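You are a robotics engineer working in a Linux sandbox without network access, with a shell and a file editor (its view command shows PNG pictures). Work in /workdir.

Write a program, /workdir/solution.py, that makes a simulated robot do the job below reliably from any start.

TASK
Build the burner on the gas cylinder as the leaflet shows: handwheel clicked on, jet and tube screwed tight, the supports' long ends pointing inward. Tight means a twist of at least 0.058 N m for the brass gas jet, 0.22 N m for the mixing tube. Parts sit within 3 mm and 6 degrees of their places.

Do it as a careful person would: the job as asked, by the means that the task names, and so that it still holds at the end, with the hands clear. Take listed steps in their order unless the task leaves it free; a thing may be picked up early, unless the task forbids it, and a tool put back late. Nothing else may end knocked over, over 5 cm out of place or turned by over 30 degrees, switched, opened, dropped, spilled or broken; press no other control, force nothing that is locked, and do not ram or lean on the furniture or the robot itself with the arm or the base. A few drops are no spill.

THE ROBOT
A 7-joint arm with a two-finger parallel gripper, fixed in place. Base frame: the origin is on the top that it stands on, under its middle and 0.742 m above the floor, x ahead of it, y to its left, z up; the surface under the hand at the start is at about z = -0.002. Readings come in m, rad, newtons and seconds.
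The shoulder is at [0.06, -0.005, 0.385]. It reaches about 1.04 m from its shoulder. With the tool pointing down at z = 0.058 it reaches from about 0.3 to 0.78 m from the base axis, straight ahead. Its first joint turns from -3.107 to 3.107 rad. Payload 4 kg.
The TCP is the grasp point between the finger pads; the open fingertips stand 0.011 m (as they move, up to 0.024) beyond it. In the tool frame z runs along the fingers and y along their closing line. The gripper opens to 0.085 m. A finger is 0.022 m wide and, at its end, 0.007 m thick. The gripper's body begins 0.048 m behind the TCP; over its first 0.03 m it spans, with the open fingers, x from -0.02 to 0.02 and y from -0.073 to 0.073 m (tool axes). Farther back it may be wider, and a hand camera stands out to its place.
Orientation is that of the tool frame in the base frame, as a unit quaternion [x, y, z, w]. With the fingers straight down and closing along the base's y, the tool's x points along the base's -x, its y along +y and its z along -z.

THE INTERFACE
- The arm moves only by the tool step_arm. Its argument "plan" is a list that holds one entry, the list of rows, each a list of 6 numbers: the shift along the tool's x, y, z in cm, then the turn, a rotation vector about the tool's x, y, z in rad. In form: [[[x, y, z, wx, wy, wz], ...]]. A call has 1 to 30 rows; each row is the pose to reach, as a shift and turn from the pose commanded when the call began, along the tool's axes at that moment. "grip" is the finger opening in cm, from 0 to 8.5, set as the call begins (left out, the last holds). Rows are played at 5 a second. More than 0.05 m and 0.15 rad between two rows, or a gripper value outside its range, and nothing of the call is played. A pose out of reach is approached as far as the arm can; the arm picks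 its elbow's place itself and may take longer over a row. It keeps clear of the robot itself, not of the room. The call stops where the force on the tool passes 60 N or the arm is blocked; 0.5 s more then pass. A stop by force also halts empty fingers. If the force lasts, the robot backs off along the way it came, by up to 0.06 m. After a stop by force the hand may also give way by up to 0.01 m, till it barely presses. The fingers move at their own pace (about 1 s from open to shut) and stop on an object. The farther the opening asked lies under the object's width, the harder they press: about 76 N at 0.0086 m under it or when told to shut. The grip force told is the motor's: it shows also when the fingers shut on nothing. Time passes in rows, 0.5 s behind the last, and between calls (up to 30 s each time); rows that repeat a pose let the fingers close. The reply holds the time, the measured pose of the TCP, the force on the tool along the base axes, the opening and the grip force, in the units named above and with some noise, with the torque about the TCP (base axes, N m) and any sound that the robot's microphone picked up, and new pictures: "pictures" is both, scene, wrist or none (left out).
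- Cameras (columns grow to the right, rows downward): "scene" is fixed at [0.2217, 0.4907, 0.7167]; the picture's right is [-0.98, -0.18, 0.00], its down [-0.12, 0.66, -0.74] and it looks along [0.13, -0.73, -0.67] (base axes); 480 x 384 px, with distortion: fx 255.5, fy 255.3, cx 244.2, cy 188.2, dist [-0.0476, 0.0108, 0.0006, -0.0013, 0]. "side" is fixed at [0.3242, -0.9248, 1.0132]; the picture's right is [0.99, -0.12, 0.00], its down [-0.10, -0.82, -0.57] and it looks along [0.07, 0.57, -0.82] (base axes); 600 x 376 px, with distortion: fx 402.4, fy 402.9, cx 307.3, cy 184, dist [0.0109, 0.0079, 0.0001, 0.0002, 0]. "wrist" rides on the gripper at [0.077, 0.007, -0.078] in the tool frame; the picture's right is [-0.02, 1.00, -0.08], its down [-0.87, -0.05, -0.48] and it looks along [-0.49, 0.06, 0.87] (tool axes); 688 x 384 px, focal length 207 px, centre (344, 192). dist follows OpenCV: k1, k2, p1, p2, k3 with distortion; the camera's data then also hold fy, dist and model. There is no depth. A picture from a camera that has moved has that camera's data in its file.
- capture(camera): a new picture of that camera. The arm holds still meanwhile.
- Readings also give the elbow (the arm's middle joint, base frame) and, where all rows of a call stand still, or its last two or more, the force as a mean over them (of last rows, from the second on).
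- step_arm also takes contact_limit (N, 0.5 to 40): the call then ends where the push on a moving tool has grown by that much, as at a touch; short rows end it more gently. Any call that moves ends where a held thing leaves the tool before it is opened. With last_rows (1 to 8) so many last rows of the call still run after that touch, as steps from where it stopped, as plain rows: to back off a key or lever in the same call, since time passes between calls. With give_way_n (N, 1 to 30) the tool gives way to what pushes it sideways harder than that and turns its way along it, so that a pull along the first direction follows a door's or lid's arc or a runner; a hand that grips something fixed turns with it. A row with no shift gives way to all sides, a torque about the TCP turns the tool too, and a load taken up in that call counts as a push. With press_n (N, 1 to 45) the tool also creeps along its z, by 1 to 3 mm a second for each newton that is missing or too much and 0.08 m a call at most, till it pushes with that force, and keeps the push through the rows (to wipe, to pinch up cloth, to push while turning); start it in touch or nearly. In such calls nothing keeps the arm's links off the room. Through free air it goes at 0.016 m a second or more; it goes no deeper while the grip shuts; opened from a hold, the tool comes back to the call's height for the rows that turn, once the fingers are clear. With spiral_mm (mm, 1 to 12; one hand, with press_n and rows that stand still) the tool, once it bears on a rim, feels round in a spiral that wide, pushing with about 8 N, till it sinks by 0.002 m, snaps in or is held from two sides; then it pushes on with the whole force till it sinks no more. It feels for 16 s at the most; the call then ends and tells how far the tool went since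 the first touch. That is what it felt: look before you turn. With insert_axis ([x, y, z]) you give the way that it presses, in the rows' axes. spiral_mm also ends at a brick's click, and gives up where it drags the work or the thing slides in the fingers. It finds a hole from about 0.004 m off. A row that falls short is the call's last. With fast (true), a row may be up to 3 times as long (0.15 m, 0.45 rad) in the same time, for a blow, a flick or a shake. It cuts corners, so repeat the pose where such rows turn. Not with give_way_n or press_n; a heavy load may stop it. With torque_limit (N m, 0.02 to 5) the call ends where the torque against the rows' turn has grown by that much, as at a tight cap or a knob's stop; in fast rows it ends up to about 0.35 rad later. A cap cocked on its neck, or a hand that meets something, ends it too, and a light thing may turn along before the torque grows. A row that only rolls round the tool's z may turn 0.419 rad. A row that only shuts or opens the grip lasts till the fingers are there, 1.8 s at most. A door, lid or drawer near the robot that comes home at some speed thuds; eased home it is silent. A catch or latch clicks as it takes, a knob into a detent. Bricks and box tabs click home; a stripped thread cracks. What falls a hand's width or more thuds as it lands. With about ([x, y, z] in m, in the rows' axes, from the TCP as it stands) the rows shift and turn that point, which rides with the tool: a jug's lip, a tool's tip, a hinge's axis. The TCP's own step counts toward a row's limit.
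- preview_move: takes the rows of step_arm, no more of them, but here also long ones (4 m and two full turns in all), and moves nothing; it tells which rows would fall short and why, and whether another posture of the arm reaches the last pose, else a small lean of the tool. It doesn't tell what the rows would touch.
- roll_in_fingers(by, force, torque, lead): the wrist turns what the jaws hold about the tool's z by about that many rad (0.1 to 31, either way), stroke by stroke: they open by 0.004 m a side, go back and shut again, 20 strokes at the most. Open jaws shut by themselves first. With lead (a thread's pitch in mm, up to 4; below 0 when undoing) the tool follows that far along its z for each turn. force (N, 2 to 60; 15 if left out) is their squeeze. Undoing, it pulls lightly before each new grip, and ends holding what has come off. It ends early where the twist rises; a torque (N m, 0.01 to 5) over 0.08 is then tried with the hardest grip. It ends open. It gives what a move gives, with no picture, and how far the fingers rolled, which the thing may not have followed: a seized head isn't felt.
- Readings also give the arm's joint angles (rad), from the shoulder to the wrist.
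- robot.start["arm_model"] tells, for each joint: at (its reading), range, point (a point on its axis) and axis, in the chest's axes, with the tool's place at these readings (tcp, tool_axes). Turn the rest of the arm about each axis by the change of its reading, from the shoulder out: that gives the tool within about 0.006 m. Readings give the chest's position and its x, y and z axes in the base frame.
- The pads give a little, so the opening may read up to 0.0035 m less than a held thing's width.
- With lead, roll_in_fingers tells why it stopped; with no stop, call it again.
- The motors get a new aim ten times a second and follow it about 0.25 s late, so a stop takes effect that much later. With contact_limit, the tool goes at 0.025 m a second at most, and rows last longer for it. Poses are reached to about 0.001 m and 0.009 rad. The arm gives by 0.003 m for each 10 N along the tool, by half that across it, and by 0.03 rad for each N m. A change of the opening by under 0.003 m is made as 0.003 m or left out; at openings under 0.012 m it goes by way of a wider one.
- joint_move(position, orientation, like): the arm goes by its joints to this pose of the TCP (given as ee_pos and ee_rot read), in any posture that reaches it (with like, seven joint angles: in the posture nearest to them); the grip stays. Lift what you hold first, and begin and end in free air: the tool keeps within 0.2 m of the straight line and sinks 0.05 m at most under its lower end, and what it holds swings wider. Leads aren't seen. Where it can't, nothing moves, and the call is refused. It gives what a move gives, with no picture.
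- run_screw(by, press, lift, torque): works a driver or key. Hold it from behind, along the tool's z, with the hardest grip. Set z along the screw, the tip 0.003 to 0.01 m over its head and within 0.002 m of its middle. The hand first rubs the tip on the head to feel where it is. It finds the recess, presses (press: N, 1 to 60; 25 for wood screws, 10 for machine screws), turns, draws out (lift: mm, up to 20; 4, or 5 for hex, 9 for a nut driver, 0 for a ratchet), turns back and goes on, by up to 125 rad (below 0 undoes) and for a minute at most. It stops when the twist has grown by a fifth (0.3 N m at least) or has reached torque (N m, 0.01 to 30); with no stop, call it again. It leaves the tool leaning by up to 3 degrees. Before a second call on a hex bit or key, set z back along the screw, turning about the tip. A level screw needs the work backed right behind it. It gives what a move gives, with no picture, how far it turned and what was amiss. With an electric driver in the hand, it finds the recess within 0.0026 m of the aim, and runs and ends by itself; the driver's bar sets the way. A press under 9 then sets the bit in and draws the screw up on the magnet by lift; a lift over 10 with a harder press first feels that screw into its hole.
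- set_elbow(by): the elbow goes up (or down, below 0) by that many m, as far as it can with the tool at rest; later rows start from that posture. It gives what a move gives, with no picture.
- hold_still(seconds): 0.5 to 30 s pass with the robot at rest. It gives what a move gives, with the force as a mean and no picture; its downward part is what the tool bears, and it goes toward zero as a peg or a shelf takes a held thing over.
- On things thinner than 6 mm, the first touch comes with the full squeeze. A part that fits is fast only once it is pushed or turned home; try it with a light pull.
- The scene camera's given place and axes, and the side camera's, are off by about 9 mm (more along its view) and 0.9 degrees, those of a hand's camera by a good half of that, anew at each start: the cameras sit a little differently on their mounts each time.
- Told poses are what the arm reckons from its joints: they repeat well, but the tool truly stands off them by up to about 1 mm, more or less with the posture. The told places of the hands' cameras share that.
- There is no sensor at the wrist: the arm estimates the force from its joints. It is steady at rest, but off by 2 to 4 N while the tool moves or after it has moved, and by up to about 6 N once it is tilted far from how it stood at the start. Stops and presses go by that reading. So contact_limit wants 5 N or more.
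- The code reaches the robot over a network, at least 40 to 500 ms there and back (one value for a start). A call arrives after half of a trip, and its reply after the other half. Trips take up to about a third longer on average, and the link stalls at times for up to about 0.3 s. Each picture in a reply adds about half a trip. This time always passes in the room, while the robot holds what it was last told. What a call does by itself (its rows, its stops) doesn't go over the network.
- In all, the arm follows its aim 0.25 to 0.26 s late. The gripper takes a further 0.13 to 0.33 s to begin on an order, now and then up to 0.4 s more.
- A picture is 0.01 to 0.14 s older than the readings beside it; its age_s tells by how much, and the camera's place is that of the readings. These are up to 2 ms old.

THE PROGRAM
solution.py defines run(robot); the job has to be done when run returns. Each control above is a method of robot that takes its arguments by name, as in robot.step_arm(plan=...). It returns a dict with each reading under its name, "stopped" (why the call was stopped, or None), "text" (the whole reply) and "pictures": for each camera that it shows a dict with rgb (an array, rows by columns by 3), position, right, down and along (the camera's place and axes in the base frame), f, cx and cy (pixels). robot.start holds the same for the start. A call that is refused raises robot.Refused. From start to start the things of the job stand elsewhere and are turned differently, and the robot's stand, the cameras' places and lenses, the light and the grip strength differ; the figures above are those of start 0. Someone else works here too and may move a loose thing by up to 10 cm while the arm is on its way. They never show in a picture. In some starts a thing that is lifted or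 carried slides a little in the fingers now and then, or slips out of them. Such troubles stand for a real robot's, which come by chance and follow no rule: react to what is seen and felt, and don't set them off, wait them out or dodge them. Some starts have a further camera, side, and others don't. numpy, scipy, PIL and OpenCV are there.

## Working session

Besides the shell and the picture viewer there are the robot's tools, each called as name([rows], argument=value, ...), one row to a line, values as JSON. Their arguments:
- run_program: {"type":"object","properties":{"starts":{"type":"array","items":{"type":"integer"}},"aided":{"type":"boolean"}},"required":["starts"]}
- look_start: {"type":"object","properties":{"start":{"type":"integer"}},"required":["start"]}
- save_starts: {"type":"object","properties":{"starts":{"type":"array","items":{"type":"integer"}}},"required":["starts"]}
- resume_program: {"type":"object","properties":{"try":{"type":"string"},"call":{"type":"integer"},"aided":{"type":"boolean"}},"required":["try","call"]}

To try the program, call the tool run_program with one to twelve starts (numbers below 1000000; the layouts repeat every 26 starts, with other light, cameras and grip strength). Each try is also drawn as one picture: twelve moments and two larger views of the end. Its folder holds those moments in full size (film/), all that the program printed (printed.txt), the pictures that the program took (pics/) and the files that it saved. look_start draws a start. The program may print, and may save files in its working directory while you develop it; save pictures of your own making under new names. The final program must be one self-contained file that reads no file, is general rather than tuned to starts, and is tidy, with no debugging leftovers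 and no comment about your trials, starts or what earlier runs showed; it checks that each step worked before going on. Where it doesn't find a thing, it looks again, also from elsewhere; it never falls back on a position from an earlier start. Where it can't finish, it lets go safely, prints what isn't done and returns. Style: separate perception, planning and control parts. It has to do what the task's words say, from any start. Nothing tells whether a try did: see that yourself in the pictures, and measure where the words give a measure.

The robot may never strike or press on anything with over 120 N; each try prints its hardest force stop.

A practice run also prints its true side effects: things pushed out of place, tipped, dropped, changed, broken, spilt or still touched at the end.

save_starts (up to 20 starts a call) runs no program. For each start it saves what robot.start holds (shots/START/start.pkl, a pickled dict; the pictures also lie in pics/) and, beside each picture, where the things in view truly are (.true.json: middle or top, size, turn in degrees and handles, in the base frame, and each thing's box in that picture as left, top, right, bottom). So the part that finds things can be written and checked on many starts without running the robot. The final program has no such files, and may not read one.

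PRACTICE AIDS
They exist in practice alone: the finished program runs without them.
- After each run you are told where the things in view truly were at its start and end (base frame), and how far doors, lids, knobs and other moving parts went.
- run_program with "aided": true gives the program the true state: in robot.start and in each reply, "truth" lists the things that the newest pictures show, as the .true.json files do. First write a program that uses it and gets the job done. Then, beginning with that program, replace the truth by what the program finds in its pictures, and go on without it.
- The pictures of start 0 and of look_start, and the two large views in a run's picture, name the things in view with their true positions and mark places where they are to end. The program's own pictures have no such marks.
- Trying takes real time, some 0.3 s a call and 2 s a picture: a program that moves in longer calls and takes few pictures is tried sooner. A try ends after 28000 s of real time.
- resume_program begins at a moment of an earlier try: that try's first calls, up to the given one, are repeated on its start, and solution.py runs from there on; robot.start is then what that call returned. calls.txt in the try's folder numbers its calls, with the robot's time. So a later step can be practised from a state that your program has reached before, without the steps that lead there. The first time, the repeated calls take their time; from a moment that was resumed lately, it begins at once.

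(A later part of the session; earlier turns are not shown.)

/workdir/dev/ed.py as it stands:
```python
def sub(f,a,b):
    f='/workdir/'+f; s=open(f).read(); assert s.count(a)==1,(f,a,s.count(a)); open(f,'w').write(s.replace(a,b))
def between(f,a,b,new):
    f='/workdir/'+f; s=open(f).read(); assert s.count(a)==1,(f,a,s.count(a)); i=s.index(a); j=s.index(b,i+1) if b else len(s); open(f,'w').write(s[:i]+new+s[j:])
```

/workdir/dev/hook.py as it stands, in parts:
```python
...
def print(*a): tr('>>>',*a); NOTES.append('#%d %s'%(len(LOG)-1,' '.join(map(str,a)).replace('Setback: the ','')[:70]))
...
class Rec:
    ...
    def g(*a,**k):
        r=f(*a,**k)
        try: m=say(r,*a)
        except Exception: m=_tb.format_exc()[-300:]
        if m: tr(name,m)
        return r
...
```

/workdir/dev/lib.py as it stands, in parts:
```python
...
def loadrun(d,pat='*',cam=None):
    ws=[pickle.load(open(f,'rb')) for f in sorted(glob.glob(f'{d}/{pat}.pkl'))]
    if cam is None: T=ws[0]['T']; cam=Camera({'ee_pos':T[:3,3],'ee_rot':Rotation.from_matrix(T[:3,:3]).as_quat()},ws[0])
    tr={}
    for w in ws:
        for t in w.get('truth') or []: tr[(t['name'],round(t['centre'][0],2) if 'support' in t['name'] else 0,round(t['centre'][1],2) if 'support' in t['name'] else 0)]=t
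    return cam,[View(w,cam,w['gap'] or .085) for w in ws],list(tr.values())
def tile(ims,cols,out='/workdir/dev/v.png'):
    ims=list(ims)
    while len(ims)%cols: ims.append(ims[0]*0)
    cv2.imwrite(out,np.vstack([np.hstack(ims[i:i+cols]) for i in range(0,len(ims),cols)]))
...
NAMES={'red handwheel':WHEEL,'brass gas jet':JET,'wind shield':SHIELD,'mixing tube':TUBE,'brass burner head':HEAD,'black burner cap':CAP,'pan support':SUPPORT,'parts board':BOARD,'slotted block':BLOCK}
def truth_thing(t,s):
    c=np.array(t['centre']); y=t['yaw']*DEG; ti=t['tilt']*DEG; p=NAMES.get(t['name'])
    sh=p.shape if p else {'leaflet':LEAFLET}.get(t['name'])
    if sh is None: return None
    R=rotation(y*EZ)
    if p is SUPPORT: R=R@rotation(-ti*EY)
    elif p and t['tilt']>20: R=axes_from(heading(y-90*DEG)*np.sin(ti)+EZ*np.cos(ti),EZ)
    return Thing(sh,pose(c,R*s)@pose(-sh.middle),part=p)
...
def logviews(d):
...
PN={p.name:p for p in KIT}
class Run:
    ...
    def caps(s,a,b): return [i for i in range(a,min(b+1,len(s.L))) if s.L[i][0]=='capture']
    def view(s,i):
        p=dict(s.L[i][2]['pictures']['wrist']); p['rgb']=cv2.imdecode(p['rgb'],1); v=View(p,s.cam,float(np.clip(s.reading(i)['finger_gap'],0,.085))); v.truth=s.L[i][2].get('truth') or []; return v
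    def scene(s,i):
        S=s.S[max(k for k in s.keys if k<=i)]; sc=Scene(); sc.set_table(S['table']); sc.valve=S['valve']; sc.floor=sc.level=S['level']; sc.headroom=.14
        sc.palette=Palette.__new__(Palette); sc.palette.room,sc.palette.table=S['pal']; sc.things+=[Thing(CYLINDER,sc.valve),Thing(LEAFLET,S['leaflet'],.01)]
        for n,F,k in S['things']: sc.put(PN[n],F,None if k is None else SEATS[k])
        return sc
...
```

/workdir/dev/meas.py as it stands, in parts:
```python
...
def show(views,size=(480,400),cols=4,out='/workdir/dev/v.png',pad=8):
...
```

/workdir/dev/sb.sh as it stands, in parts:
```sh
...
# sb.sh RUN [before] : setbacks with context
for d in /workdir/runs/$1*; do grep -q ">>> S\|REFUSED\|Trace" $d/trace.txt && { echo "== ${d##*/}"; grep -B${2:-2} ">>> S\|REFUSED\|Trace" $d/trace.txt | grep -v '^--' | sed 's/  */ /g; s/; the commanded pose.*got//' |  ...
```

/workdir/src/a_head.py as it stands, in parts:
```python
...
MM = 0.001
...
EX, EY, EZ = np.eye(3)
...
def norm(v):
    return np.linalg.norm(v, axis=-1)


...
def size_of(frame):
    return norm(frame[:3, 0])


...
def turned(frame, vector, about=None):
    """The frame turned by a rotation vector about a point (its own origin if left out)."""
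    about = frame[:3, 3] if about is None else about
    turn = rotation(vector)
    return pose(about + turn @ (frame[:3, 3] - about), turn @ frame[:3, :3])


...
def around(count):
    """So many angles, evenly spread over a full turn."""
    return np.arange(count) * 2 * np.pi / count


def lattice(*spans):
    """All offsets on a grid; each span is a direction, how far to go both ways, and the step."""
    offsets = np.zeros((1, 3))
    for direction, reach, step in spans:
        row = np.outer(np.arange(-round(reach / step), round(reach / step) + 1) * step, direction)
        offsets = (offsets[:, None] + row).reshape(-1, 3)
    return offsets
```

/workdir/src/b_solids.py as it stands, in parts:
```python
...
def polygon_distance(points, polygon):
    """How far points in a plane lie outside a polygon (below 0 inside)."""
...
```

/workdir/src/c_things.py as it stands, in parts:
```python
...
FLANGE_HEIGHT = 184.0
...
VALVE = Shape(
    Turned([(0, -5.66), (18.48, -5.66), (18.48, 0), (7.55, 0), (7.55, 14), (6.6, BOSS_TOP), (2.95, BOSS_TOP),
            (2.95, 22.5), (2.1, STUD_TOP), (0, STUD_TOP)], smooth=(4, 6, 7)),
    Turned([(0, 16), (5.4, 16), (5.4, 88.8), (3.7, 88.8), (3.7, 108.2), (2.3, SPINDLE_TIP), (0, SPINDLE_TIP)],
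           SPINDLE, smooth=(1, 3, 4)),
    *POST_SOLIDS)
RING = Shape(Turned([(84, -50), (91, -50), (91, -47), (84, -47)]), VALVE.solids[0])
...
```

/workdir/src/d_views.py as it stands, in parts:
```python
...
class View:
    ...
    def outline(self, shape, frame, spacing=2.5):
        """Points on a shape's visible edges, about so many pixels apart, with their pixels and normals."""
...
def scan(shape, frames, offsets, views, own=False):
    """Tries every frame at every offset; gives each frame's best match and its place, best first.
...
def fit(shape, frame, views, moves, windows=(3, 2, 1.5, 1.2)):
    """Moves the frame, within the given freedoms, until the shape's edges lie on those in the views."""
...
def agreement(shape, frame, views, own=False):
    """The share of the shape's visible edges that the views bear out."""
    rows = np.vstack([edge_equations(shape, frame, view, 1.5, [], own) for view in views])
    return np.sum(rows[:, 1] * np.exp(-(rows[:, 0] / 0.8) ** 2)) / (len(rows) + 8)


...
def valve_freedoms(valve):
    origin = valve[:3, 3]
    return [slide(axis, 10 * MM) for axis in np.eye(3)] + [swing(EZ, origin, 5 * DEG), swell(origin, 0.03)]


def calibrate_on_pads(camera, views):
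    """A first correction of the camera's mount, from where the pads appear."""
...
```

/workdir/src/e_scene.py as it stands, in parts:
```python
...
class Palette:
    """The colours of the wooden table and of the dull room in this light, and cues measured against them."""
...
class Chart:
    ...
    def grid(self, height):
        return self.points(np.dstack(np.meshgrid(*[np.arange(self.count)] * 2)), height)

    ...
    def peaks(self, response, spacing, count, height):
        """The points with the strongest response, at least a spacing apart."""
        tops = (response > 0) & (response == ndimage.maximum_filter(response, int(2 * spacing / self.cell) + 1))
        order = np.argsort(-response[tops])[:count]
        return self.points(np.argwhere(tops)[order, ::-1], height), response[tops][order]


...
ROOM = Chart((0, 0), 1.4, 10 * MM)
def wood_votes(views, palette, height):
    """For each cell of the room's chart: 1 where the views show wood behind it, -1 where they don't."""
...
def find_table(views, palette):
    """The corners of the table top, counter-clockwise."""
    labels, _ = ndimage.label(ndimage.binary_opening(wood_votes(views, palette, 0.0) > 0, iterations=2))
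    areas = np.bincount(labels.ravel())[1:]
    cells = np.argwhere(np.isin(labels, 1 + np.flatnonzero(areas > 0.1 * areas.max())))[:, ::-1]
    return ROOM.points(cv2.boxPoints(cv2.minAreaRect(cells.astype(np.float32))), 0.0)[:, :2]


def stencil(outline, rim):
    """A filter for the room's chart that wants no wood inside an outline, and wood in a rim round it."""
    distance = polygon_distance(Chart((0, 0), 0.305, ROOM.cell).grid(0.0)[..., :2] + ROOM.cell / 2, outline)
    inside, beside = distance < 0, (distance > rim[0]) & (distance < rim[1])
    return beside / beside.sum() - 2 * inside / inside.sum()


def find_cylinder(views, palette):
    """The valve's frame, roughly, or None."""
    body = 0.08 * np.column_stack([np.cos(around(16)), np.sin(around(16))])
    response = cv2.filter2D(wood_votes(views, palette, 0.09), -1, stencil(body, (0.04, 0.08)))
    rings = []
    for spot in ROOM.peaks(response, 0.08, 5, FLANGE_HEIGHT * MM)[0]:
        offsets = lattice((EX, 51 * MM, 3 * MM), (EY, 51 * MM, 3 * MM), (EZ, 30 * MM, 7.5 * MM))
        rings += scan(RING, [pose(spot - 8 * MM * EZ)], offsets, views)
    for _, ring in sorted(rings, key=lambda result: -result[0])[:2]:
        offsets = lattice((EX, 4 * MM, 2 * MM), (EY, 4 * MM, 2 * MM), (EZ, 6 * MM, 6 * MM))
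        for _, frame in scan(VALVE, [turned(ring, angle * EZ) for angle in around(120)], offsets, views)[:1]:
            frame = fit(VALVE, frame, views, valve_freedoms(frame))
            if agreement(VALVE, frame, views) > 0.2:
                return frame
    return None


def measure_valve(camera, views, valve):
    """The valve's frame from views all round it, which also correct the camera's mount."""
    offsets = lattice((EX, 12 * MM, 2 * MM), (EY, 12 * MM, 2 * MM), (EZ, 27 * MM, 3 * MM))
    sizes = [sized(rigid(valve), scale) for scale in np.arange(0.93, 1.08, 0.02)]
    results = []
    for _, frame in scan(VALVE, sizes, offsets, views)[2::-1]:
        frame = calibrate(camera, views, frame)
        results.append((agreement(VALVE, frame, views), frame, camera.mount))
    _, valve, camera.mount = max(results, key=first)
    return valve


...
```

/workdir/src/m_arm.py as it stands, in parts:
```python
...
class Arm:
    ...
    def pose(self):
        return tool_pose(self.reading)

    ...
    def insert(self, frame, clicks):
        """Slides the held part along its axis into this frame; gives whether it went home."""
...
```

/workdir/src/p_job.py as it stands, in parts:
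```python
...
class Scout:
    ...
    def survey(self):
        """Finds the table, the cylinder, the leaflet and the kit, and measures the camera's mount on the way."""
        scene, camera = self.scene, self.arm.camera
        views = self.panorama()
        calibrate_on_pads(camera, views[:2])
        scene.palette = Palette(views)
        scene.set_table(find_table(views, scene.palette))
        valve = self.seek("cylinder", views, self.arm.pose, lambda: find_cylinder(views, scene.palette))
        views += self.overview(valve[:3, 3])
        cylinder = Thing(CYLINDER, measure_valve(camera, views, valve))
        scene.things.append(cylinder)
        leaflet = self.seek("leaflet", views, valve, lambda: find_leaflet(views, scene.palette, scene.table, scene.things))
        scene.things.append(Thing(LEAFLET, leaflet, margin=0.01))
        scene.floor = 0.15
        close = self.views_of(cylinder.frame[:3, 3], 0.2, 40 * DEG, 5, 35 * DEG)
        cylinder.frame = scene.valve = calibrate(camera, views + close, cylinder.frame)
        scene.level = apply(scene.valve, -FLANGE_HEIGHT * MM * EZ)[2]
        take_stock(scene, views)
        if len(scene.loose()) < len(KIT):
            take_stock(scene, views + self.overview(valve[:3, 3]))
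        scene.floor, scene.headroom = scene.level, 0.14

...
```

```bash
cd /workdir; show(){ sed 's/  */ /g; s/; the commanded pose.*got//' runs/022_start$1/trace.txt | cut -c1-${3:-200} | sed -n "$2"; }; echo 76; show 76 1,12p 330; echo 64; show 64 '/===== gas/,$p' | head -30
```

```text
76
#33 t88 c49 take_stock shi[ 0.58 -0.44] blo[ 0.43 -0.54] boa[ 0.42 -0.55] cap[ 0.51 -0.47] hea[ 0.77 -0.48] tub[ 0.37 -0.51] jet[ 0.72 -0.53]
#47 t144 c84 take_stock shi[ 0.57 -0.44] blo[ 0.43 -0.53] boa[ 0.42 -0.54] cap[ 0.66 -0.29] hea[ 0.77 -0.47] tub[ 0.58 -0.49] jet[ 0.72 -0.53]
#47 t144 c84 survey valve [0.442 0.096 0.161] 0.906 level -6.0
#58 t198 c110 take_stock shi[ 0.56 -0.45] blo[ 0.41 -0.56] boa[ 0.43 -0.54] cap[ 0.66 -0.29] hea[ 0.61 -0.42] tub[ 0.37 -0.51]
#71 t247 c139 take_stock blo[ 0.41 -0.56] boa[ 0.42 -0.54] cap[ 0.66 -0.3 ] hea[ 0.77 -0.48] tub[ 0.37 -0.51]
#84 t297 c168 take_stock shi[ 0.58 -0.45] blo[ 0.41 -0.56] boa[ 0.42 -0.55] cap[ 0.65 -0.29] hea[ 0.77 -0.48] tub[ 0.54 -0.46] jet[ 0.78 -0.46]
#97 t352 c196 take_stock shi[ 0.57 -0.45] blo[ 0.41 -0.56] boa[ 0.43 -0.53] cap[ 0.66 -0.29] hea[ 0.77 -0.47] tub[ 0.52 -0.47] jet[ 0.72 -0.53]
#97 t352 c196 >>> Setback: the handwheel wasn't found.
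#112 t413 c229 take_stock shi[ 0.57 -0.44] blo[ 0.42 -0.56] boa[ 0.42 -0.54] cap[ 0.66 -0.29] hea[ 0.77 -0.47] tub[ 0.53 -0.44] jet[ 0.72 -0.53]
#123 t469 c264 take_stock shi[ 0.58 -0.44] blo[ 0.41 -0.56] boa[ 0.42 -0.54] cap[ 0.66 -0.29] tub[ 0.53 -0.47] jet[ 0.76 -0.48]
#136 t523 c299 take_stock blo[ 0.41 -0.56] boa[ 0.42 -0.54] cap[ 0.66 -0.29] hea[ 0.77 -0.48] tub[ 0.38 -0.5 ] jet[ 0.72 -0.54]
#152 t590 c336 take_stock blo[ 0.41 -0.56] boa[ 0.42 -0.54] cap[ 0.65 -0.29] tub[ 0.37 -0.51] jet[ 0.8 -0.46]
64
#131 t404 c54 do_step ===== gas jet
#135 t409 c54 look_again wind shield 2 views ag 0.75 at [0.575 0.417 0.01 ] moved [ 0.8 -0.3 0.8] 0.0deg err [ 1.2 -2.2 -0.8] 0.0deg
#135 t409 c55 pick wind shield grip 0 cost 0.0 0.0 tilts [0, 0]
#138 t414 c56 final_sighting ag 0.73 [ 0.1 0.3 -0. ] 0.0deg err [ 1.3 -1.9 -0.9] 0.0deg
#141 t419 c56 >>> Setback: the wind shield isn't in the fingers.
#148 t433 c56 look_again wind shield 2 views ag 0.76 at [0.518 0.475 0.009] moved [-57. 58.3 -0.7] 0.0deg err [ 0.2 -1.9 -1.6] 0.0deg
#152 t441 c58 look_again wind shield 2 views ag 0.75 at [0.518 0.475 0.009] moved [-0.2 -0.4 -0. ] 0.0deg err [ 0. -2.3 -1.6] 0.0deg
#152 t441 c59 pick wind shield grip 0 cost 0.0 0.0 tilts [0, 0]
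#155 t446 c59 final_sighting ag 0.77 [ 0.1 0.7 -0.1] 0.0deg err [ 0.2 -1.6 -1.7] 0.0deg
#160 t456 c59 joint_move heard: thud | stopped: the held thing left the tool; the commanded pose is now the measured one [0.8, 0.8, 4.1]
#160 t456 c59 >>> Setback: the wind shield isn't in the fingers.
#172 t479 c83 take_stock shi[0.55 0.5 ] blo[0.28 0.07] sup[0.23 0.1 ] sup[0.29 0.02] sup[0.26 0.03] boa[0.66 0.02] cap[0.9 0.06] hea[0.93 0.17] tub[0.64 0.04]
#176 t506 c84 look_again wind shield 2 views ag 0.33 at [0.551 0.5 0.001] moved [-0. 0.7 -8.6] 4.1deg err [32.8 23. -9.7] 4.1deg
#176 t506 c85 pick wind shield grip 0 cost 0.3 0.0 tilts [4, 0]
#179 t522 c85 final_sighting NONE err [32.8 23. -9.7] 4.1deg
#179 t522 c85 >>> Setback: the wind shield isn't where it was.
#186 t546 c86 look_again wind shield 2 views ag 0.22 at [0.55 0.501 0.01 ] moved [-0.5 0.5 9. ] 4.1deg err [32.3 23.5 -0.7] 0.0deg
#186 t546 c87 pick wind shield grip 0 cost 0.2 0.1 tilts [0, 0]
#189 t565 c87 final_sighting NONE err [32.3 23.5 -0.7] 0.0deg
#189 t565 c87 >>> Setback: the wind shield isn't where it was.
#196 t582 c88 look_again wind shield 2 views ag 0.21 at [0.551 0.5 0.01 ] moved [ 1.1 -0.4 -0.4] 0.0deg err [33.4 23.1 -1.1] 0.0deg
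#196 t582 c89 pick wind shield grip 0 cost 0.1 0.1 tilts [0, 0]
#199 t590 c89 final_sighting NONE err [33.4 23.1 -1.1] 0.0deg
#199 t590 c89 >>> Setback: the wind shield isn't where it was.
#205 t607 c90 look_again wind shield 2 views ag 0.21 at [0.55 0.499 0.01 ] moved [-0.9 -0.7 0. ] 0.0deg err [32.5 22.4 -1.1] 0.0deg
#205 t607 c91 pick wind shield grip 0 cost 0.1 0.2 tilts [0, 0]
#208 t622 c91 final_sighting NONE err [32.5 22.4 -1.1] 0.0deg
#208 t622 c91 >>> Setback: the wind shield isn't where it was.
#214 t638 c92 look_again wind shield 2 views ag 0.21 at [0.551 0.5 0.01 ] moved [ 0.1 0.8 -0.2] 0.0deg err [32.5 23.2 -1.3] 0.0deg
#214 t638 c93 pick wind shield grip 0 cost 0.0 0.2 tilts [0, 0]
```

View /workdir/runs/022_start76/film.png

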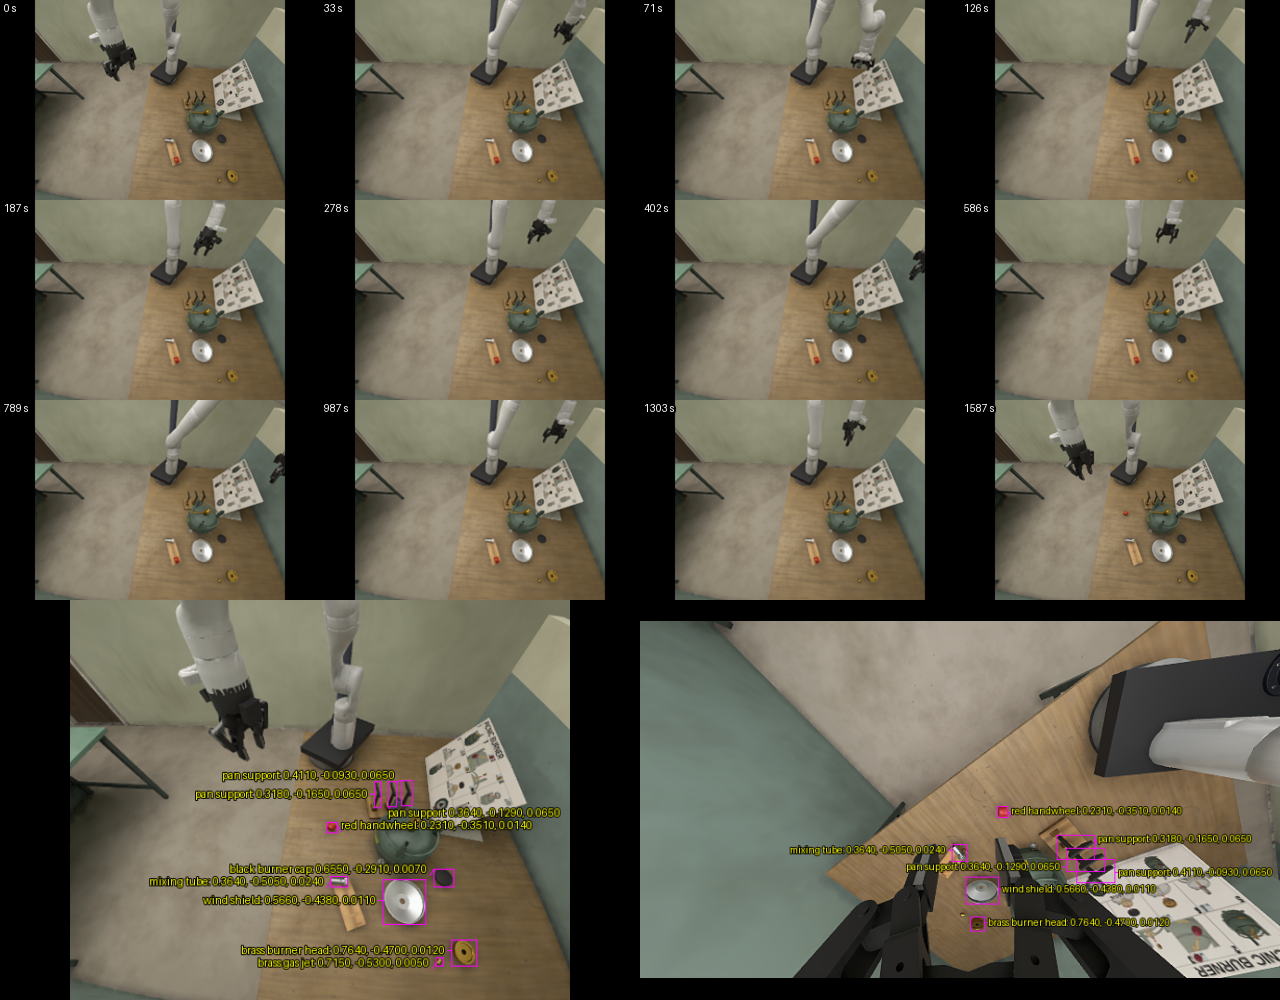

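```bash
cd /workdir && grep -n "force\|pick" runs/022_start76/trace.txt | cut -c1-260; cd dev; cat > t23.py <<'EOF'
from lib import *
R=Run(sys.argv[1]); R.cam.mount=R.cam.told_mount.copy(); ks=R.caps(2,60); vs=[R.view(i) for i in ks[:4]]
calibrate_on_pads(R.cam,vs[:2]); pal=Palette(vs); print(pal.room,pal.table); print(find_table(vs,pal))
body = 0.08 * np.column_stack([np.cos(around(16)), np.sin(around(16))])
votes=wood_votes(vs, pal, 0.09); response = cv2.filter2D(votes, -1, stencil(body, (0.04, 0.08)))
sp,st=ROOM.peaks(response, 0.08, 8, FLANGE_HEIGHT * MM)
for spot,s in zip(sp,st):
    offsets = lattice((EX, 51 * MM, 3 * MM), (EY, 51 * MM, 3 * MM), (EZ, 30 * MM, 7.5 * MM))
    m,ring=scan(RING, [pose(spot - 8 * MM * EZ)], offsets, vs)[0]
    offsets = lattice((EX, 4 * MM, 2 * MM), (EY, 4 * MM, 2 * MM), (EZ, 6 * MM, 6 * MM))
    m2,frame=scan(VALVE, [turned(ring, angle * EZ) for angle in around(120)], offsets, vs)[0]
    frame = fit(VALVE, frame, vs, valve_freedoms(frame))
    print(spot,'%.2f %.2f %.2f %.2f'%(s,m,m2,agreement(VALVE, frame, vs)),frame[:3,3],size_of(frame))
ims=[cv2.resize(v.rgb[:,:,::-1],(516,288)) for v in vs]+[cv2.resize(np.dstack([(127+127*np.clip(x,-1,1)).astype(np.uint8)]*3)[::-1][60:220],(516,288)) for x in (votes,response/3)]
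tile(ims,3)
EOF
python t23.py 022_76
```

```text
31:#324 t1351 c734 pick handwheel grip 0 cost 0.6 0.5 tilts [18, 18]
35:#339 t1386 c737 pick handwheel grip 0 cost 1.9 0.1 tilts [0, 0]
49:#376 t1478 c741     joint_move stopped: the force on the tool passed its limit at 221 N (the readings are from after the stop); the commanded pose is now the measured one [1.8, -1.3, 1.2]
53:#402 t1558 c750 pick handwheel grip 0 cost 2.2 0.9 tilts [0, 0]
[0.036 0.072] [0.18  0.268]
[[-0.228  0.064]
 [ 0.437 -1.038]
 [ 1.207 -0.573]
 [ 0.541  0.529]]
[ 0.03  -0.08   0.184] 2.26 0.13 0.10 0.15 [ 0.    -0.098  0.143] 1.0111607826483386
[0.44  0.11  0.184] 2.13 0.10 0.10 0.37 [0.438 0.083 0.146] 1.00392738516494
[ 0.94  -0.32   0.184] 1.88 0.03 0.01 0.04 [ 0.927 -0.341  0.148] 0.9996148386921943
[ 0.61  -0.86   0.184] 1.87 0.06 0.03 0.10 [ 0.575 -0.858  0.145] 0.9980014508043564
[ 0.81  -0.74   0.184] 1.83 0.05 0.01 0.05 [ 0.756 -0.763  0.137] 0.9958406105539936
[ 0.46  -0.27   0.184] 1.80 0.29 0.31 0.72 [ 0.484 -0.262  0.18 ] 1.0337059074382295
[0.54  0.37  0.184] 1.67 0.08 0.09 0.34 [0.54  0.326 0.153] 1.0298470776105448
[0.14  0.25  0.184] 1.65 0.06 0.04 0.16 [0.124 0.258 0.139] 1.0038596069859325
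```

View /workdir/dev/v.png

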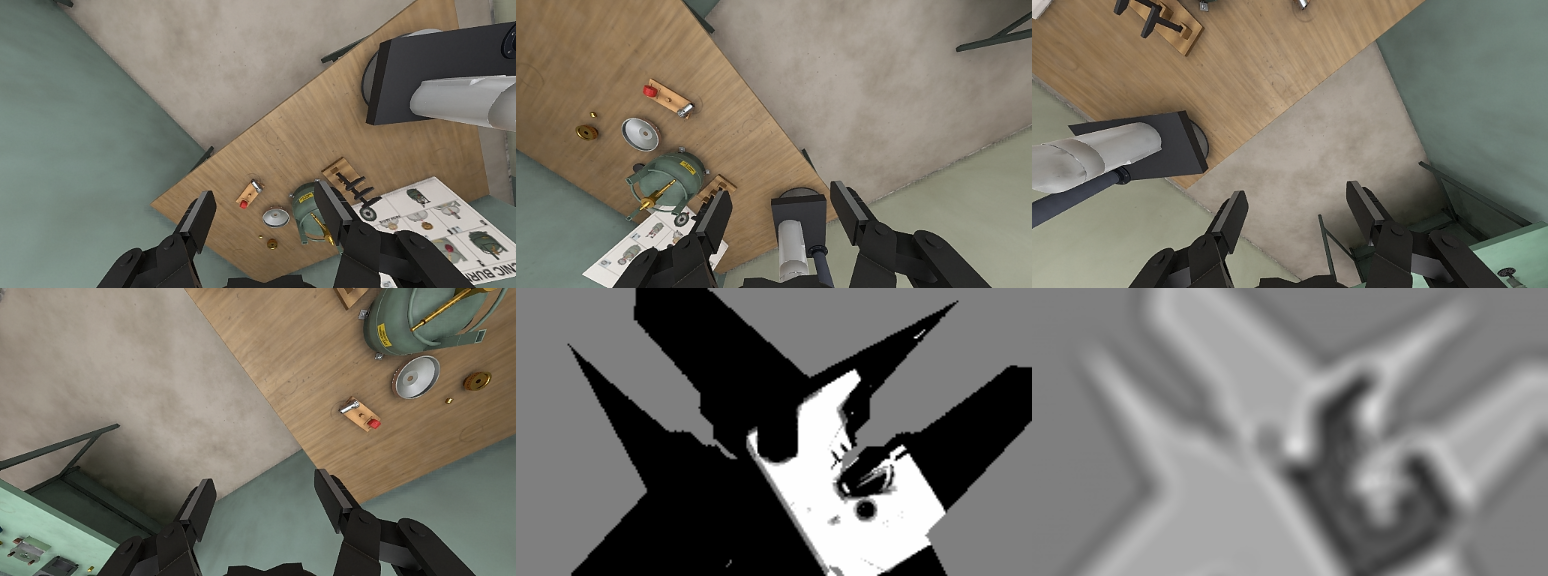

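```bash
cd /workdir/dev; cat > t23.py <<'EOF'
from lib import *
body = 0.08 * np.column_stack([np.cos(around(16)), np.sin(around(16))])
ds=sorted(glob.glob('../runs/00[78]_start*')+glob.glob('../runs/018_start*')+glob.glob('../runs/022_start7*'))[int(sys.argv[1])::2]
for d in ds:
    if '/00' in d: cam,vs,_=loadrun(d); vs=[v for v in vs if abs(v.tool[2,2]+1)<1e-2 and norm(v.tool[:3,3]-max(vs,key=lambda w:sum(norm(w.tool[:3,3]-u.tool[:3,3])<.01 for u in vs)).tool[:3,3])<.01]
    else: cam,V,_=logviews(os.path.basename(d)); vs=[V[k] for k in sorted(V)[1:5]]
    calibrate_on_pads(cam,vs[:2]); pal=Palette(vs); table=find_table(vs,pal)
    response = cv2.filter2D(wood_votes(vs, pal, 0.09), -1, stencil(body, (0.04, 0.08))); g=ROOM.grid(0)
    response*=(polygon_distance(g[...,:2],table)<-0.08)&(norm(g)>0.2)
    res=[]
    for k,spot in enumerate(ROOM.peaks(response, 0.05, 10, FLANGE_HEIGHT * MM)[0]):
        offsets = lattice((EX, 51 * MM, 3 * MM), (EY, 51 * MM, 3 * MM), (EZ, 30 * MM, 7.5 * MM))
        m,ring=scan(RING, [pose(spot - 8 * MM * EZ)], offsets, vs)[0]; res.append((m,k,spot,ring))
    out=''
    for m,k,spot,ring in sorted(res,key=first)[::-1][:2]:
        offsets = lattice((EX, 4 * MM, 2 * MM), (EY, 4 * MM, 2 * MM), (EZ, 6 * MM, 6 * MM))
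        m2,frame=scan(VALVE, [turned(ring, angle * EZ) for angle in around(120)], offsets, vs)[0]
        frame = fit(VALVE, frame, vs, valve_freedoms(frame))
        out+=' | k%d off %.0f: %.2f %.2f %.2f'%(k,np.abs(frame[:2,3]-spot[:2]).max()/MM,m,m2,agreement(VALVE, frame, vs))
    print(d[-2:],len(vs),len(res),out,flush=True)
EOF
(python t23.py 0 > /tmp/a0 & python t23.py 1 > /tmp/a1; wait); sort /tmp/a0 /tmp/a1
```

```text
27 4 10  | k0 off 22: 0.25 0.35 0.48 | k1 off 25: 0.16 0.15 0.22
28 4 10  | k0 off 7: 0.49 0.40 0.60 | k1 off 38: 0.14 0.16 0.30
29 4 10  | k0 off 18: 0.47 0.42 0.75 | k8 off 3: 0.17 0.14 0.42
30 4 10  | k0 off 30: 0.35 0.35 0.58 | k1 off 10: 0.14 0.12 0.18
31 4 10  | k0 off 42: 0.37 0.33 0.62 | k1 off 16: 0.15 0.14 0.27
32 4 10  | k0 off 9: 0.47 0.43 0.66 | k1 off 15: 0.16 0.16 0.31
33 4 10  | k0 off 10: 0.55 0.52 0.68 | k1 off 21: 0.14 0.14 0.27
34 4 10  | k0 off 18: 0.39 0.33 0.59 | k1 off 15: 0.13 0.13 0.19
35 4 10  | k0 off 16: 0.45 0.46 0.59 | k1 off 16: 0.14 0.12 0.26
36 4 10  | k0 off 18: 0.30 0.28 0.48 | k1 off 52: 0.10 0.09 0.32
37 4 10  | k0 off 17: 0.47 0.48 0.75 | k2 off 55: 0.14 0.12 0.32
38 4 10  | k0 off 19: 0.32 0.33 0.61 | k1 off 28: 0.16 0.16 0.26
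39 4 10  | k0 off 19: 0.35 0.34 0.57 | k2 off 34: 0.16 0.13 0.26
40 4 10  | k0 off 21: 0.42 0.37 0.48 | k1 off 26: 0.12 0.09 0.20
41 4 8  | k0 off 16: 0.51 0.49 0.68 | k1 off 54: 0.14 0.17 0.34
42 4 10  | k0 off 31: 0.35 0.37 0.64 | k2 off 56: 0.10 0.11 0.24
43 4 10  | k0 off 23: 0.42 0.42 0.53 | k1 off 18: 0.14 0.12 0.21
44 4 10  | k0 off 6: 0.39 0.42 0.67 | k1 off 44: 0.13 0.13 0.24
45 5 10  | k0 off 28: 0.36 0.36 0.56 | k3 off 36: 0.16 0.16 0.28
46 4 10  | k0 off 8: 0.38 0.44 0.63 | k1 off 55: 0.15 0.14 0.25
47 4 10  | k0 off 41: 0.40 0.36 0.71 | k1 off 54: 0.15 0.12 0.30
48 4 10  | k0 off 29: 0.38 0.38 0.64 | k2 off 36: 0.11 0.12 0.29
49 4 10  | k0 off 14: 0.40 0.47 0.70 | k1 off 23: 0.14 0.14 0.28
50 4 10  | k0 off 11: 0.43 0.41 0.63 | k2 off 38: 0.16 0.16 0.35
56 4 10  | k0 off 11: 0.46 0.45 0.60 | k1 off 33: 0.16 0.14 0.24
57 4 10  | k0 off 13: 0.47 0.46 0.48 | k8 off 29: 0.14 0.12 0.18
58 4 10  | k0 off 5: 0.41 0.46 0.65 | k2 off 22: 0.15 0.13 0.30
59 4 10  | k0 off 14: 0.52 0.48 0.69 | k1 off 18: 0.13 0.16 0.29
60 4 10  | k0 off 33: 0.40 0.38 0.71 | k6 off 41: 0.15 0.11 0.24
61 4 10  | k0 off 20: 0.47 0.53 0.77 | k1 off 17: 0.14 0.14 0.27
62 4 10  | k0 off 17: 0.48 0.46 0.64 | k1 off 5: 0.15 0.14 0.27
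63 4 10  | k0 off 32: 0.27 0.27 0.62 | k4 off 41: 0.13 0.13 0.32
64 4 10  | k0 off 29: 0.34 0.38 0.63 | k1 off 37: 0.17 0.14 0.27
65 4 10  | k0 off 8: 0.57 0.53 0.78 | k1 off 16: 0.14 0.13 0.28
66 4 10  | k1 off 13: 0.49 0.45 0.67 | k0 off 9: 0.15 0.11 0.28
67 4 10  | k0 off 18: 0.43 0.45 0.69 | k2 off 20: 0.15 0.13 0.30
70 4 10  | k0 off 7: 0.32 0.39 0.62 | k1 off 42: 0.13 0.12 0.20
76 4 10  | k2 off 24: 0.29 0.31 0.72 | k7 off 42: 0.12 0.14 0.37
```

```bash
cd /workdir; cat > dev/show.sh <<'EOF'
#!/bin/bash
# show.sh RUN_START sed-range [width]
sed 's/  */ /g; s/; the commanded pose.*\(got\|one\)//; s/\[ /[/g; s/ \]/]/g; s/deg/d/g; s/final_sighting/fs/; s/look_again/la/; s/frame_in_hand/fih/; s/frame_on_burner/fob/; s/ 2 views//; s/ c[0-9]* / /; s/Setback: //' /workdir/runs/${1/_/_start}/trace.txt | sed -n "$2" | cut -c1-${3:-200}
EOF
chmod +x dev/show.sh; dev/show.sh 022_57 '/===== burner cap/,$p' | head -16; echo 67;  dev/show.sh 022_67 '/===== pan/,$p' | head -26; echo 65; dev/show.sh 022_65 '/===== burner cap/,$p' | head -30
```

```text
#295 t930 do_step ===== burner cap
#300 t940 la pan support ag 0.54 at [0.323 -0.112 0.061] moved [-1.5 1.4 0.] 0.1d err [0.2 -0.3 -0.6] 0.1d
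#300 t940 pick pan support grip 0 cost 0.2 0.6 tilts [15, 18]
#303 t956 fs ag 0.55 [0.5 0.8 0.3] 0.0d err [0.7 0.5 -0.3] 0.1d
#310 t971 fih gap 6.1 ag 0.41>0.76 [-10.5 0.5 8.] 16.0d err [-2.2 12.4 -4.2] 15.7d was err [0.6 0.3 0.3] 0.4d
#316 t981 insert True at [-0.1 -0.2 -0.5] 0.2d F [0.3, -0.7, -0.3]
#323 t995 fob pan support NONE err [13.9 80.6 223.] 92.0d
#323 t995 >>> the pan support doesn't sit in its place.
#328 t1005 fob pan support NONE err [13.9 80.6 223.] 92.0d
#333 t1016 la pan support ag 0.52 at [0.272 -0.142 0.062] moved [1.2 -0.8 0.8] 0.1d err [1.2 -1.1 0.] 0.1d
#333 t1016 pick pan support grip 0 cost 0.5 0.7 tilts [15, 18]
#336 t1031 fs ag 0.50 [0. 0.9 0.6] 0.0d err [1.2 -0.2 0.6] 0.1d
#344 t1050 fih gap 6.1 ag 0.52>0.72 [-10.4 0.3 6.4] 22.5d err [-1.4 11.5 1.6] 23.1d was err [1.1 -0.2 4.6] 0.7d
#350 t1060 insert True at [-0.1 -0.9 -0.7] 0.3d F [1.0, -0.1, -0.2]
#351 t1061 step_arm heard: thud [0.9, -0.3, 0.9]
#357 t1074 fob pan support NONE err [13.9 80.6 223.] 92.0d
67
#385 t1078 do_step ===== pan support
#389 t1085 la pan support NONE
#402 t1113 take_stock blo[0.43 -0.02] sup[0.55 0.03] boa[0.52 -0.45]
#407 t1135 la pan support NONE
#420 t1162 take_stock blo[0.43 -0.02] sup[0.55 0.03] boa[0.51 -0.45]
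#420 t1162 >>> the pan support wasn't found.
#425 t1186 la pan support ag 0.63 at [0.549 0.026 -0.005] moved [0.9 0.5 -0.3] 0.0d err [1.4 -0.5 -0.2] 90.6d
#425 t1186 detour None
#425 t1186 >>> no hold was found on the pan support.
#430 t1212 la pan support NONE
#442 t1239 take_stock blo[0.43 -0.02] sup[0.55 0.03] boa[0.52 -0.45]
#446 t1260 la pan support ag 0.68 at [0.549 0.026 -0.005] moved [1. 0.9 -0.] 0.1d err [1.4 -0.7 0.1] 90.5d
#446 t1260 detour None
#446 t1260 >>> no hold was found on the pan support.
#451 t1287 la pan support NONE
#463 t1315 take_stock blo[0.43 -0.02] sup[0.55 0.03] boa[0.52 -0.45]
#467 t1339 la pan support ag 0.66 at [0.549 0.026 -0.005] moved [0.5 0.7 -0.3] 0.1d err [1.2 -0.7 -0.4] 90.5d
#467 t1339 detour None
#467 t1339 >>> no hold was found on the pan support.
#472 t1362 la pan support ag 0.66 at [0.549 0.027 -0.005] moved [-0.1 0.3 -0.] 0.2d err [1.1 -0.4 -0.4] 90.6d
#472 t1362 detour None
#472 t1362 >>> no hold was found on the pan support.
#477 t1383 la pan support NONE
#489 t1414 take_stock blo[0.43 -0.02] sup[0.55 0.03] sup[0.3 -0.34] boa[0.52 -0.45]
#494 t1438 la pan support ag 0.68 at [0.549 0.026 -0.005] moved [-0.1 -0.4 0.1] 0.0d err [1. -1. 0.] 90.6d
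#494 t1438 detour None
65
#240 t733 do_step ===== burner cap
#244 t741 la pan support ag 0.69 at [0.312 0.133 0.065] moved [0.1 0.3 0.4] 0.0d err [-0.5 0.1 0.2] 0.3d
#244 t741 pick pan support grip 0 cost 0.2 0.4 tilts [15, 18]
#247 t751 fs ag 0.68 [-0.6 -0.2 0.5] 0.0d err [-1.1 -0.2 0.6] 0.3d
#254 t764 fih gap 6.0 ag 0.70>0.72 [-0.1 -0. 0.1] 0.1d err [-1.5 -0.5 0.4] 0.2d was err [-1.3 -0.4 0.4] 0.2d
#260 t772 insert True at [0.1 -0.5 1.3] 0.2d F [-1.9, -1.0, 5.1]
#267 t785 fob pan support ag 0.60 [-1.4 -1.1 0.3] 2.4d err [-0.6 0.1 -0.4] 0.5d
#267 t785 do_step ===== pan support
#272 t792 la pan support ag 0.69 at [0.215 0.205 0.065] moved [-0.1 0.2 -0.3] 0.0d err [-0. -0.4 -0.5] 1.2d
#272 t792 pick pan support grip 3 cost 1.5 0.3 tilts [18, 18]
#274 t798 fs ag 0.66 [-0.4 -0.1 0.2] 0.0d err [-0.4 -0.6 -0.3] 1.2d
#278 t806 step_arm stopped in row 5: the held thing left the tool [-0.9, -0.4, 0.2]
#278 t806 >>> the pan support isn't in the fingers.
#284 t816 la pan support ag 0.71 at [0.215 0.204 0.064] moved [-0.5 -0.9 -0.1] 2.7d err [-0.5 -0.3 0.4] 0.5d
#284 t816 pick pan support grip 0 cost 0.7 0.5 tilts [12, 18]
#287 t826 fs ag 0.64 [-0.2 -0.3 0.3] 0.0d err [-0.7 -0.7 0.7] 0.5d
#295 t845 fih gap 6.0 ag 0.59>0.67 [-0.2 0.3 0.2] 0.4d err [-2. 0.8 3.4] 4.9d was err [-2.4 0.8 3.5] 4.6d
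#300 t852 step_arm stopped in row 4: TOUCH [-1.2, -2.1, 0.8]
#301 t869 step_arm the tool went since the first touch: [-0.0034, -0.0043, -0.0005] [0.8, 0.8, 6.1]
#301 t869 press 8 N at [195. 467.9 312.3]
#302 t870 insert False at [-2.8 -3.2 29.4] 0.9d F [0.5, 0.9, 4.9]
#304 t871 fih gap 6.0 ag 0.62>0.72 [-0.6 0.3 0.2] 0.9d err [-1.9 1.2 2.5] 7.2d was err [-2.6 1.4 2.5] 6.4d
#309 t877 step_arm stopped in row 4: TOUCH [-0.6, -0.1, 0.2]
#310 t894 step_arm the tool went since the first touch: [-0.0004, -0.006, 0.0] [0.2, -1.3, 8.3]
#310 t894 press 8 N at [198. 466. 312.1]
#311 t895 insert False at [-0.2 -5.3 29.] 0.7d F [0.1, -1.7, 6.5]
#312 t897 >>> the pan support didn't go home.
#325 t931 fob pan support NONE err [-124.6 14.5 -0.7] 119.9d
#330 t940 la pan support ag 0.68 at [0.263 0.169 0.065] moved [-0.1 -0.1 0.1] 0.1d err [-0. -0.4 -0.4] 1.2d
#330 t940 pick pan support grip 0 cost 0.6 0.9 tilts [15, 18]
```

```bash
cd /workdir; cat > /tmp/e1.py <<'EOF'
import sys; sys.path.insert(0,'/workdir/dev')
from ed import *
between('src/e_scene.py','def find_cylinder','def measure_valve','''def find_cylinder(views, palette, table):
    """The valve's frame, roughly, or None."""
    body, floor = 0.08 * np.column_stack([np.cos(around(16)), np.sin(around(16))]), ROOM.grid(0.0)
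    response = cv2.filter2D(wood_votes(views, palette, 0.09), -1, stencil(body, (0.04, 0.08)))
    response *= (polygon_distance(floor[..., :2], table) < -0.08) & (norm(floor) > 0.2)
    offsets = lattice((EX, 57 * MM, 3 * MM), (EY, 57 * MM, 3 * MM), (EZ, 30 * MM, 7.5 * MM))
    rings = scan(RING, map(pose, ROOM.peaks(response, 0.05, 8, (FLANGE_HEIGHT - 8) * MM)[0]), offsets, views)
    for _, ring in rings[:2]:
        offsets = lattice((EX, 4 * MM, 2 * MM), (EY, 4 * MM, 2 * MM), (EZ, 6 * MM, 6 * MM))
        match, frame = scan(VALVE, [turned(ring, angle * EZ) for angle in around(120)], offsets, views)[0]
        if match > 0.21:
            return fit(VALVE, frame, views, valve_freedoms(frame))
    return None


''')
sub('src/p_job.py','find_cylinder(views, scene.palette))','find_cylinder(views, scene.palette, scene.table))')
EOF
python /tmp/e1.py; dev/show.sh 022_67 '/===== burner cap/,$p' | head -24 | grep -v "step_arm\|press"; cd dev; cat > t24.py <<'EOF'
from lib import *
ims=[]
for a in sys.argv[1:]:
    d,k=a.split(':'); k=int(k); R=Run(d); n,f,r=R.S[('hand',k)]; v=R.view(k); p=PN[n]
    ts=[truth_thing(t,size_of(f)) for t in v.truth if NAMES.get(t['name']) is p]; t=min(ts,key=lambda t:norm(t.middle-v.tool[:3,3]))
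    A=np.clip(v.outline(p.shape,t.frame)[1],0,v.size); lo,hi=A.min(0)-25,A.max(0)+25; size=np.array([190,640]); z=size[1]/(hi-lo)[1]; c=(lo+hi)/2
    M=np.array([[z,0,size[0]/2-z*c[0]],[0,z,size[1]/2-z*c[1]]]); im=cv2.warpAffine(v.rgb[:,:,::-1].copy(),M,tuple(size),flags=cv2.INTER_CUBIC); im=(255*(im/255.)**0.6).astype(np.uint8); o=im.copy()
    for F,col in ((t.frame,(0,255,0)),(v.tool@r,(255,0,255))):
        for q in v.outline(p.shape,F)[1]@M[:,:2].T+M[:,2]: cv2.circle(o,tuple(np.round(q).astype(int)),1,col,-1)
    cv2.putText(im,a,(3,14),0,.5,(0,255,255)); ims+=[im,o]
tile(ims,len(ims))
EOF
python t24.py 022_57:310 022_57:344 022_65:295 021_52:280
```

```text
#298 t879 do_step ===== burner cap
#303 t888 la pan support ag 0.67 at [0.485 0.009 0.057] moved [0.2 0.4 -0.1] 0.2d err [0.9 -0.8 -0.] 0.5d
#303 t888 pick pan support grip 0 cost 0.1 0.1 tilts [3, 0]
#306 t897 fs ag 0.76 [-0.3 0.4 -0.2] 0.0d err [0.6 -0.4 -0.2] 0.5d
#311 t908 joint_move stopped: the held thing left the tool [3.6, 2.4, 8.5]
#311 t908 >>> the pan support isn't in the fingers.
#317 t918 la pan support ag 0.74 at [0.432 -0.012 0.057] moved [0.2 -0.4 0.4] 0.5d err [0.8 -1.3 0.4] 1.1d
#317 t918 pick pan support grip 0 cost 0.5 0.3 tilts [3, 0]
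#321 t926 fs ag 0.77 [-0.4 0.9 -0.5] 0.0d err [0.4 -0.3 -0.] 1.1d
#328 t942 fih gap 5.5 ag 0.34>0.56 [-0.1 -0.1 0.1] 0.3d err [1.2 -7.6 5.2] 0.4d was err [1.3 -7.5 5.2] 0.3d
#335 t960 insert False at [2.1 -6.4 6.5] 1.2d F [-0.6, 1.1, -0.5]
#337 t962 fih gap 5.9 ag 0.54>0.57 [-0. -0. 0.3] 0.1d err [1. -8.6 5.] 1.1d was err [1.1 -8.6 5.4] 1.2d
#344 t979 insert False at [1.5 -7.2 6.] 1.1d F [0.3, 0.8, 0.4]
#345 t981 >>> the pan support didn't go home.
#357 t1018 fob pan support NONE err [259.7 58.9 206.6] 113.7d
#361 t1025 la pan support ag 0.67 at [0.379 -0.033 0.057] moved [0.1 0.2 -0.1] 0.0d err [0.6 -0.3 0.2] 0.9d
#361 t1025 pick pan support grip 0 cost 0.4 0.9 tilts [15, 18]
```

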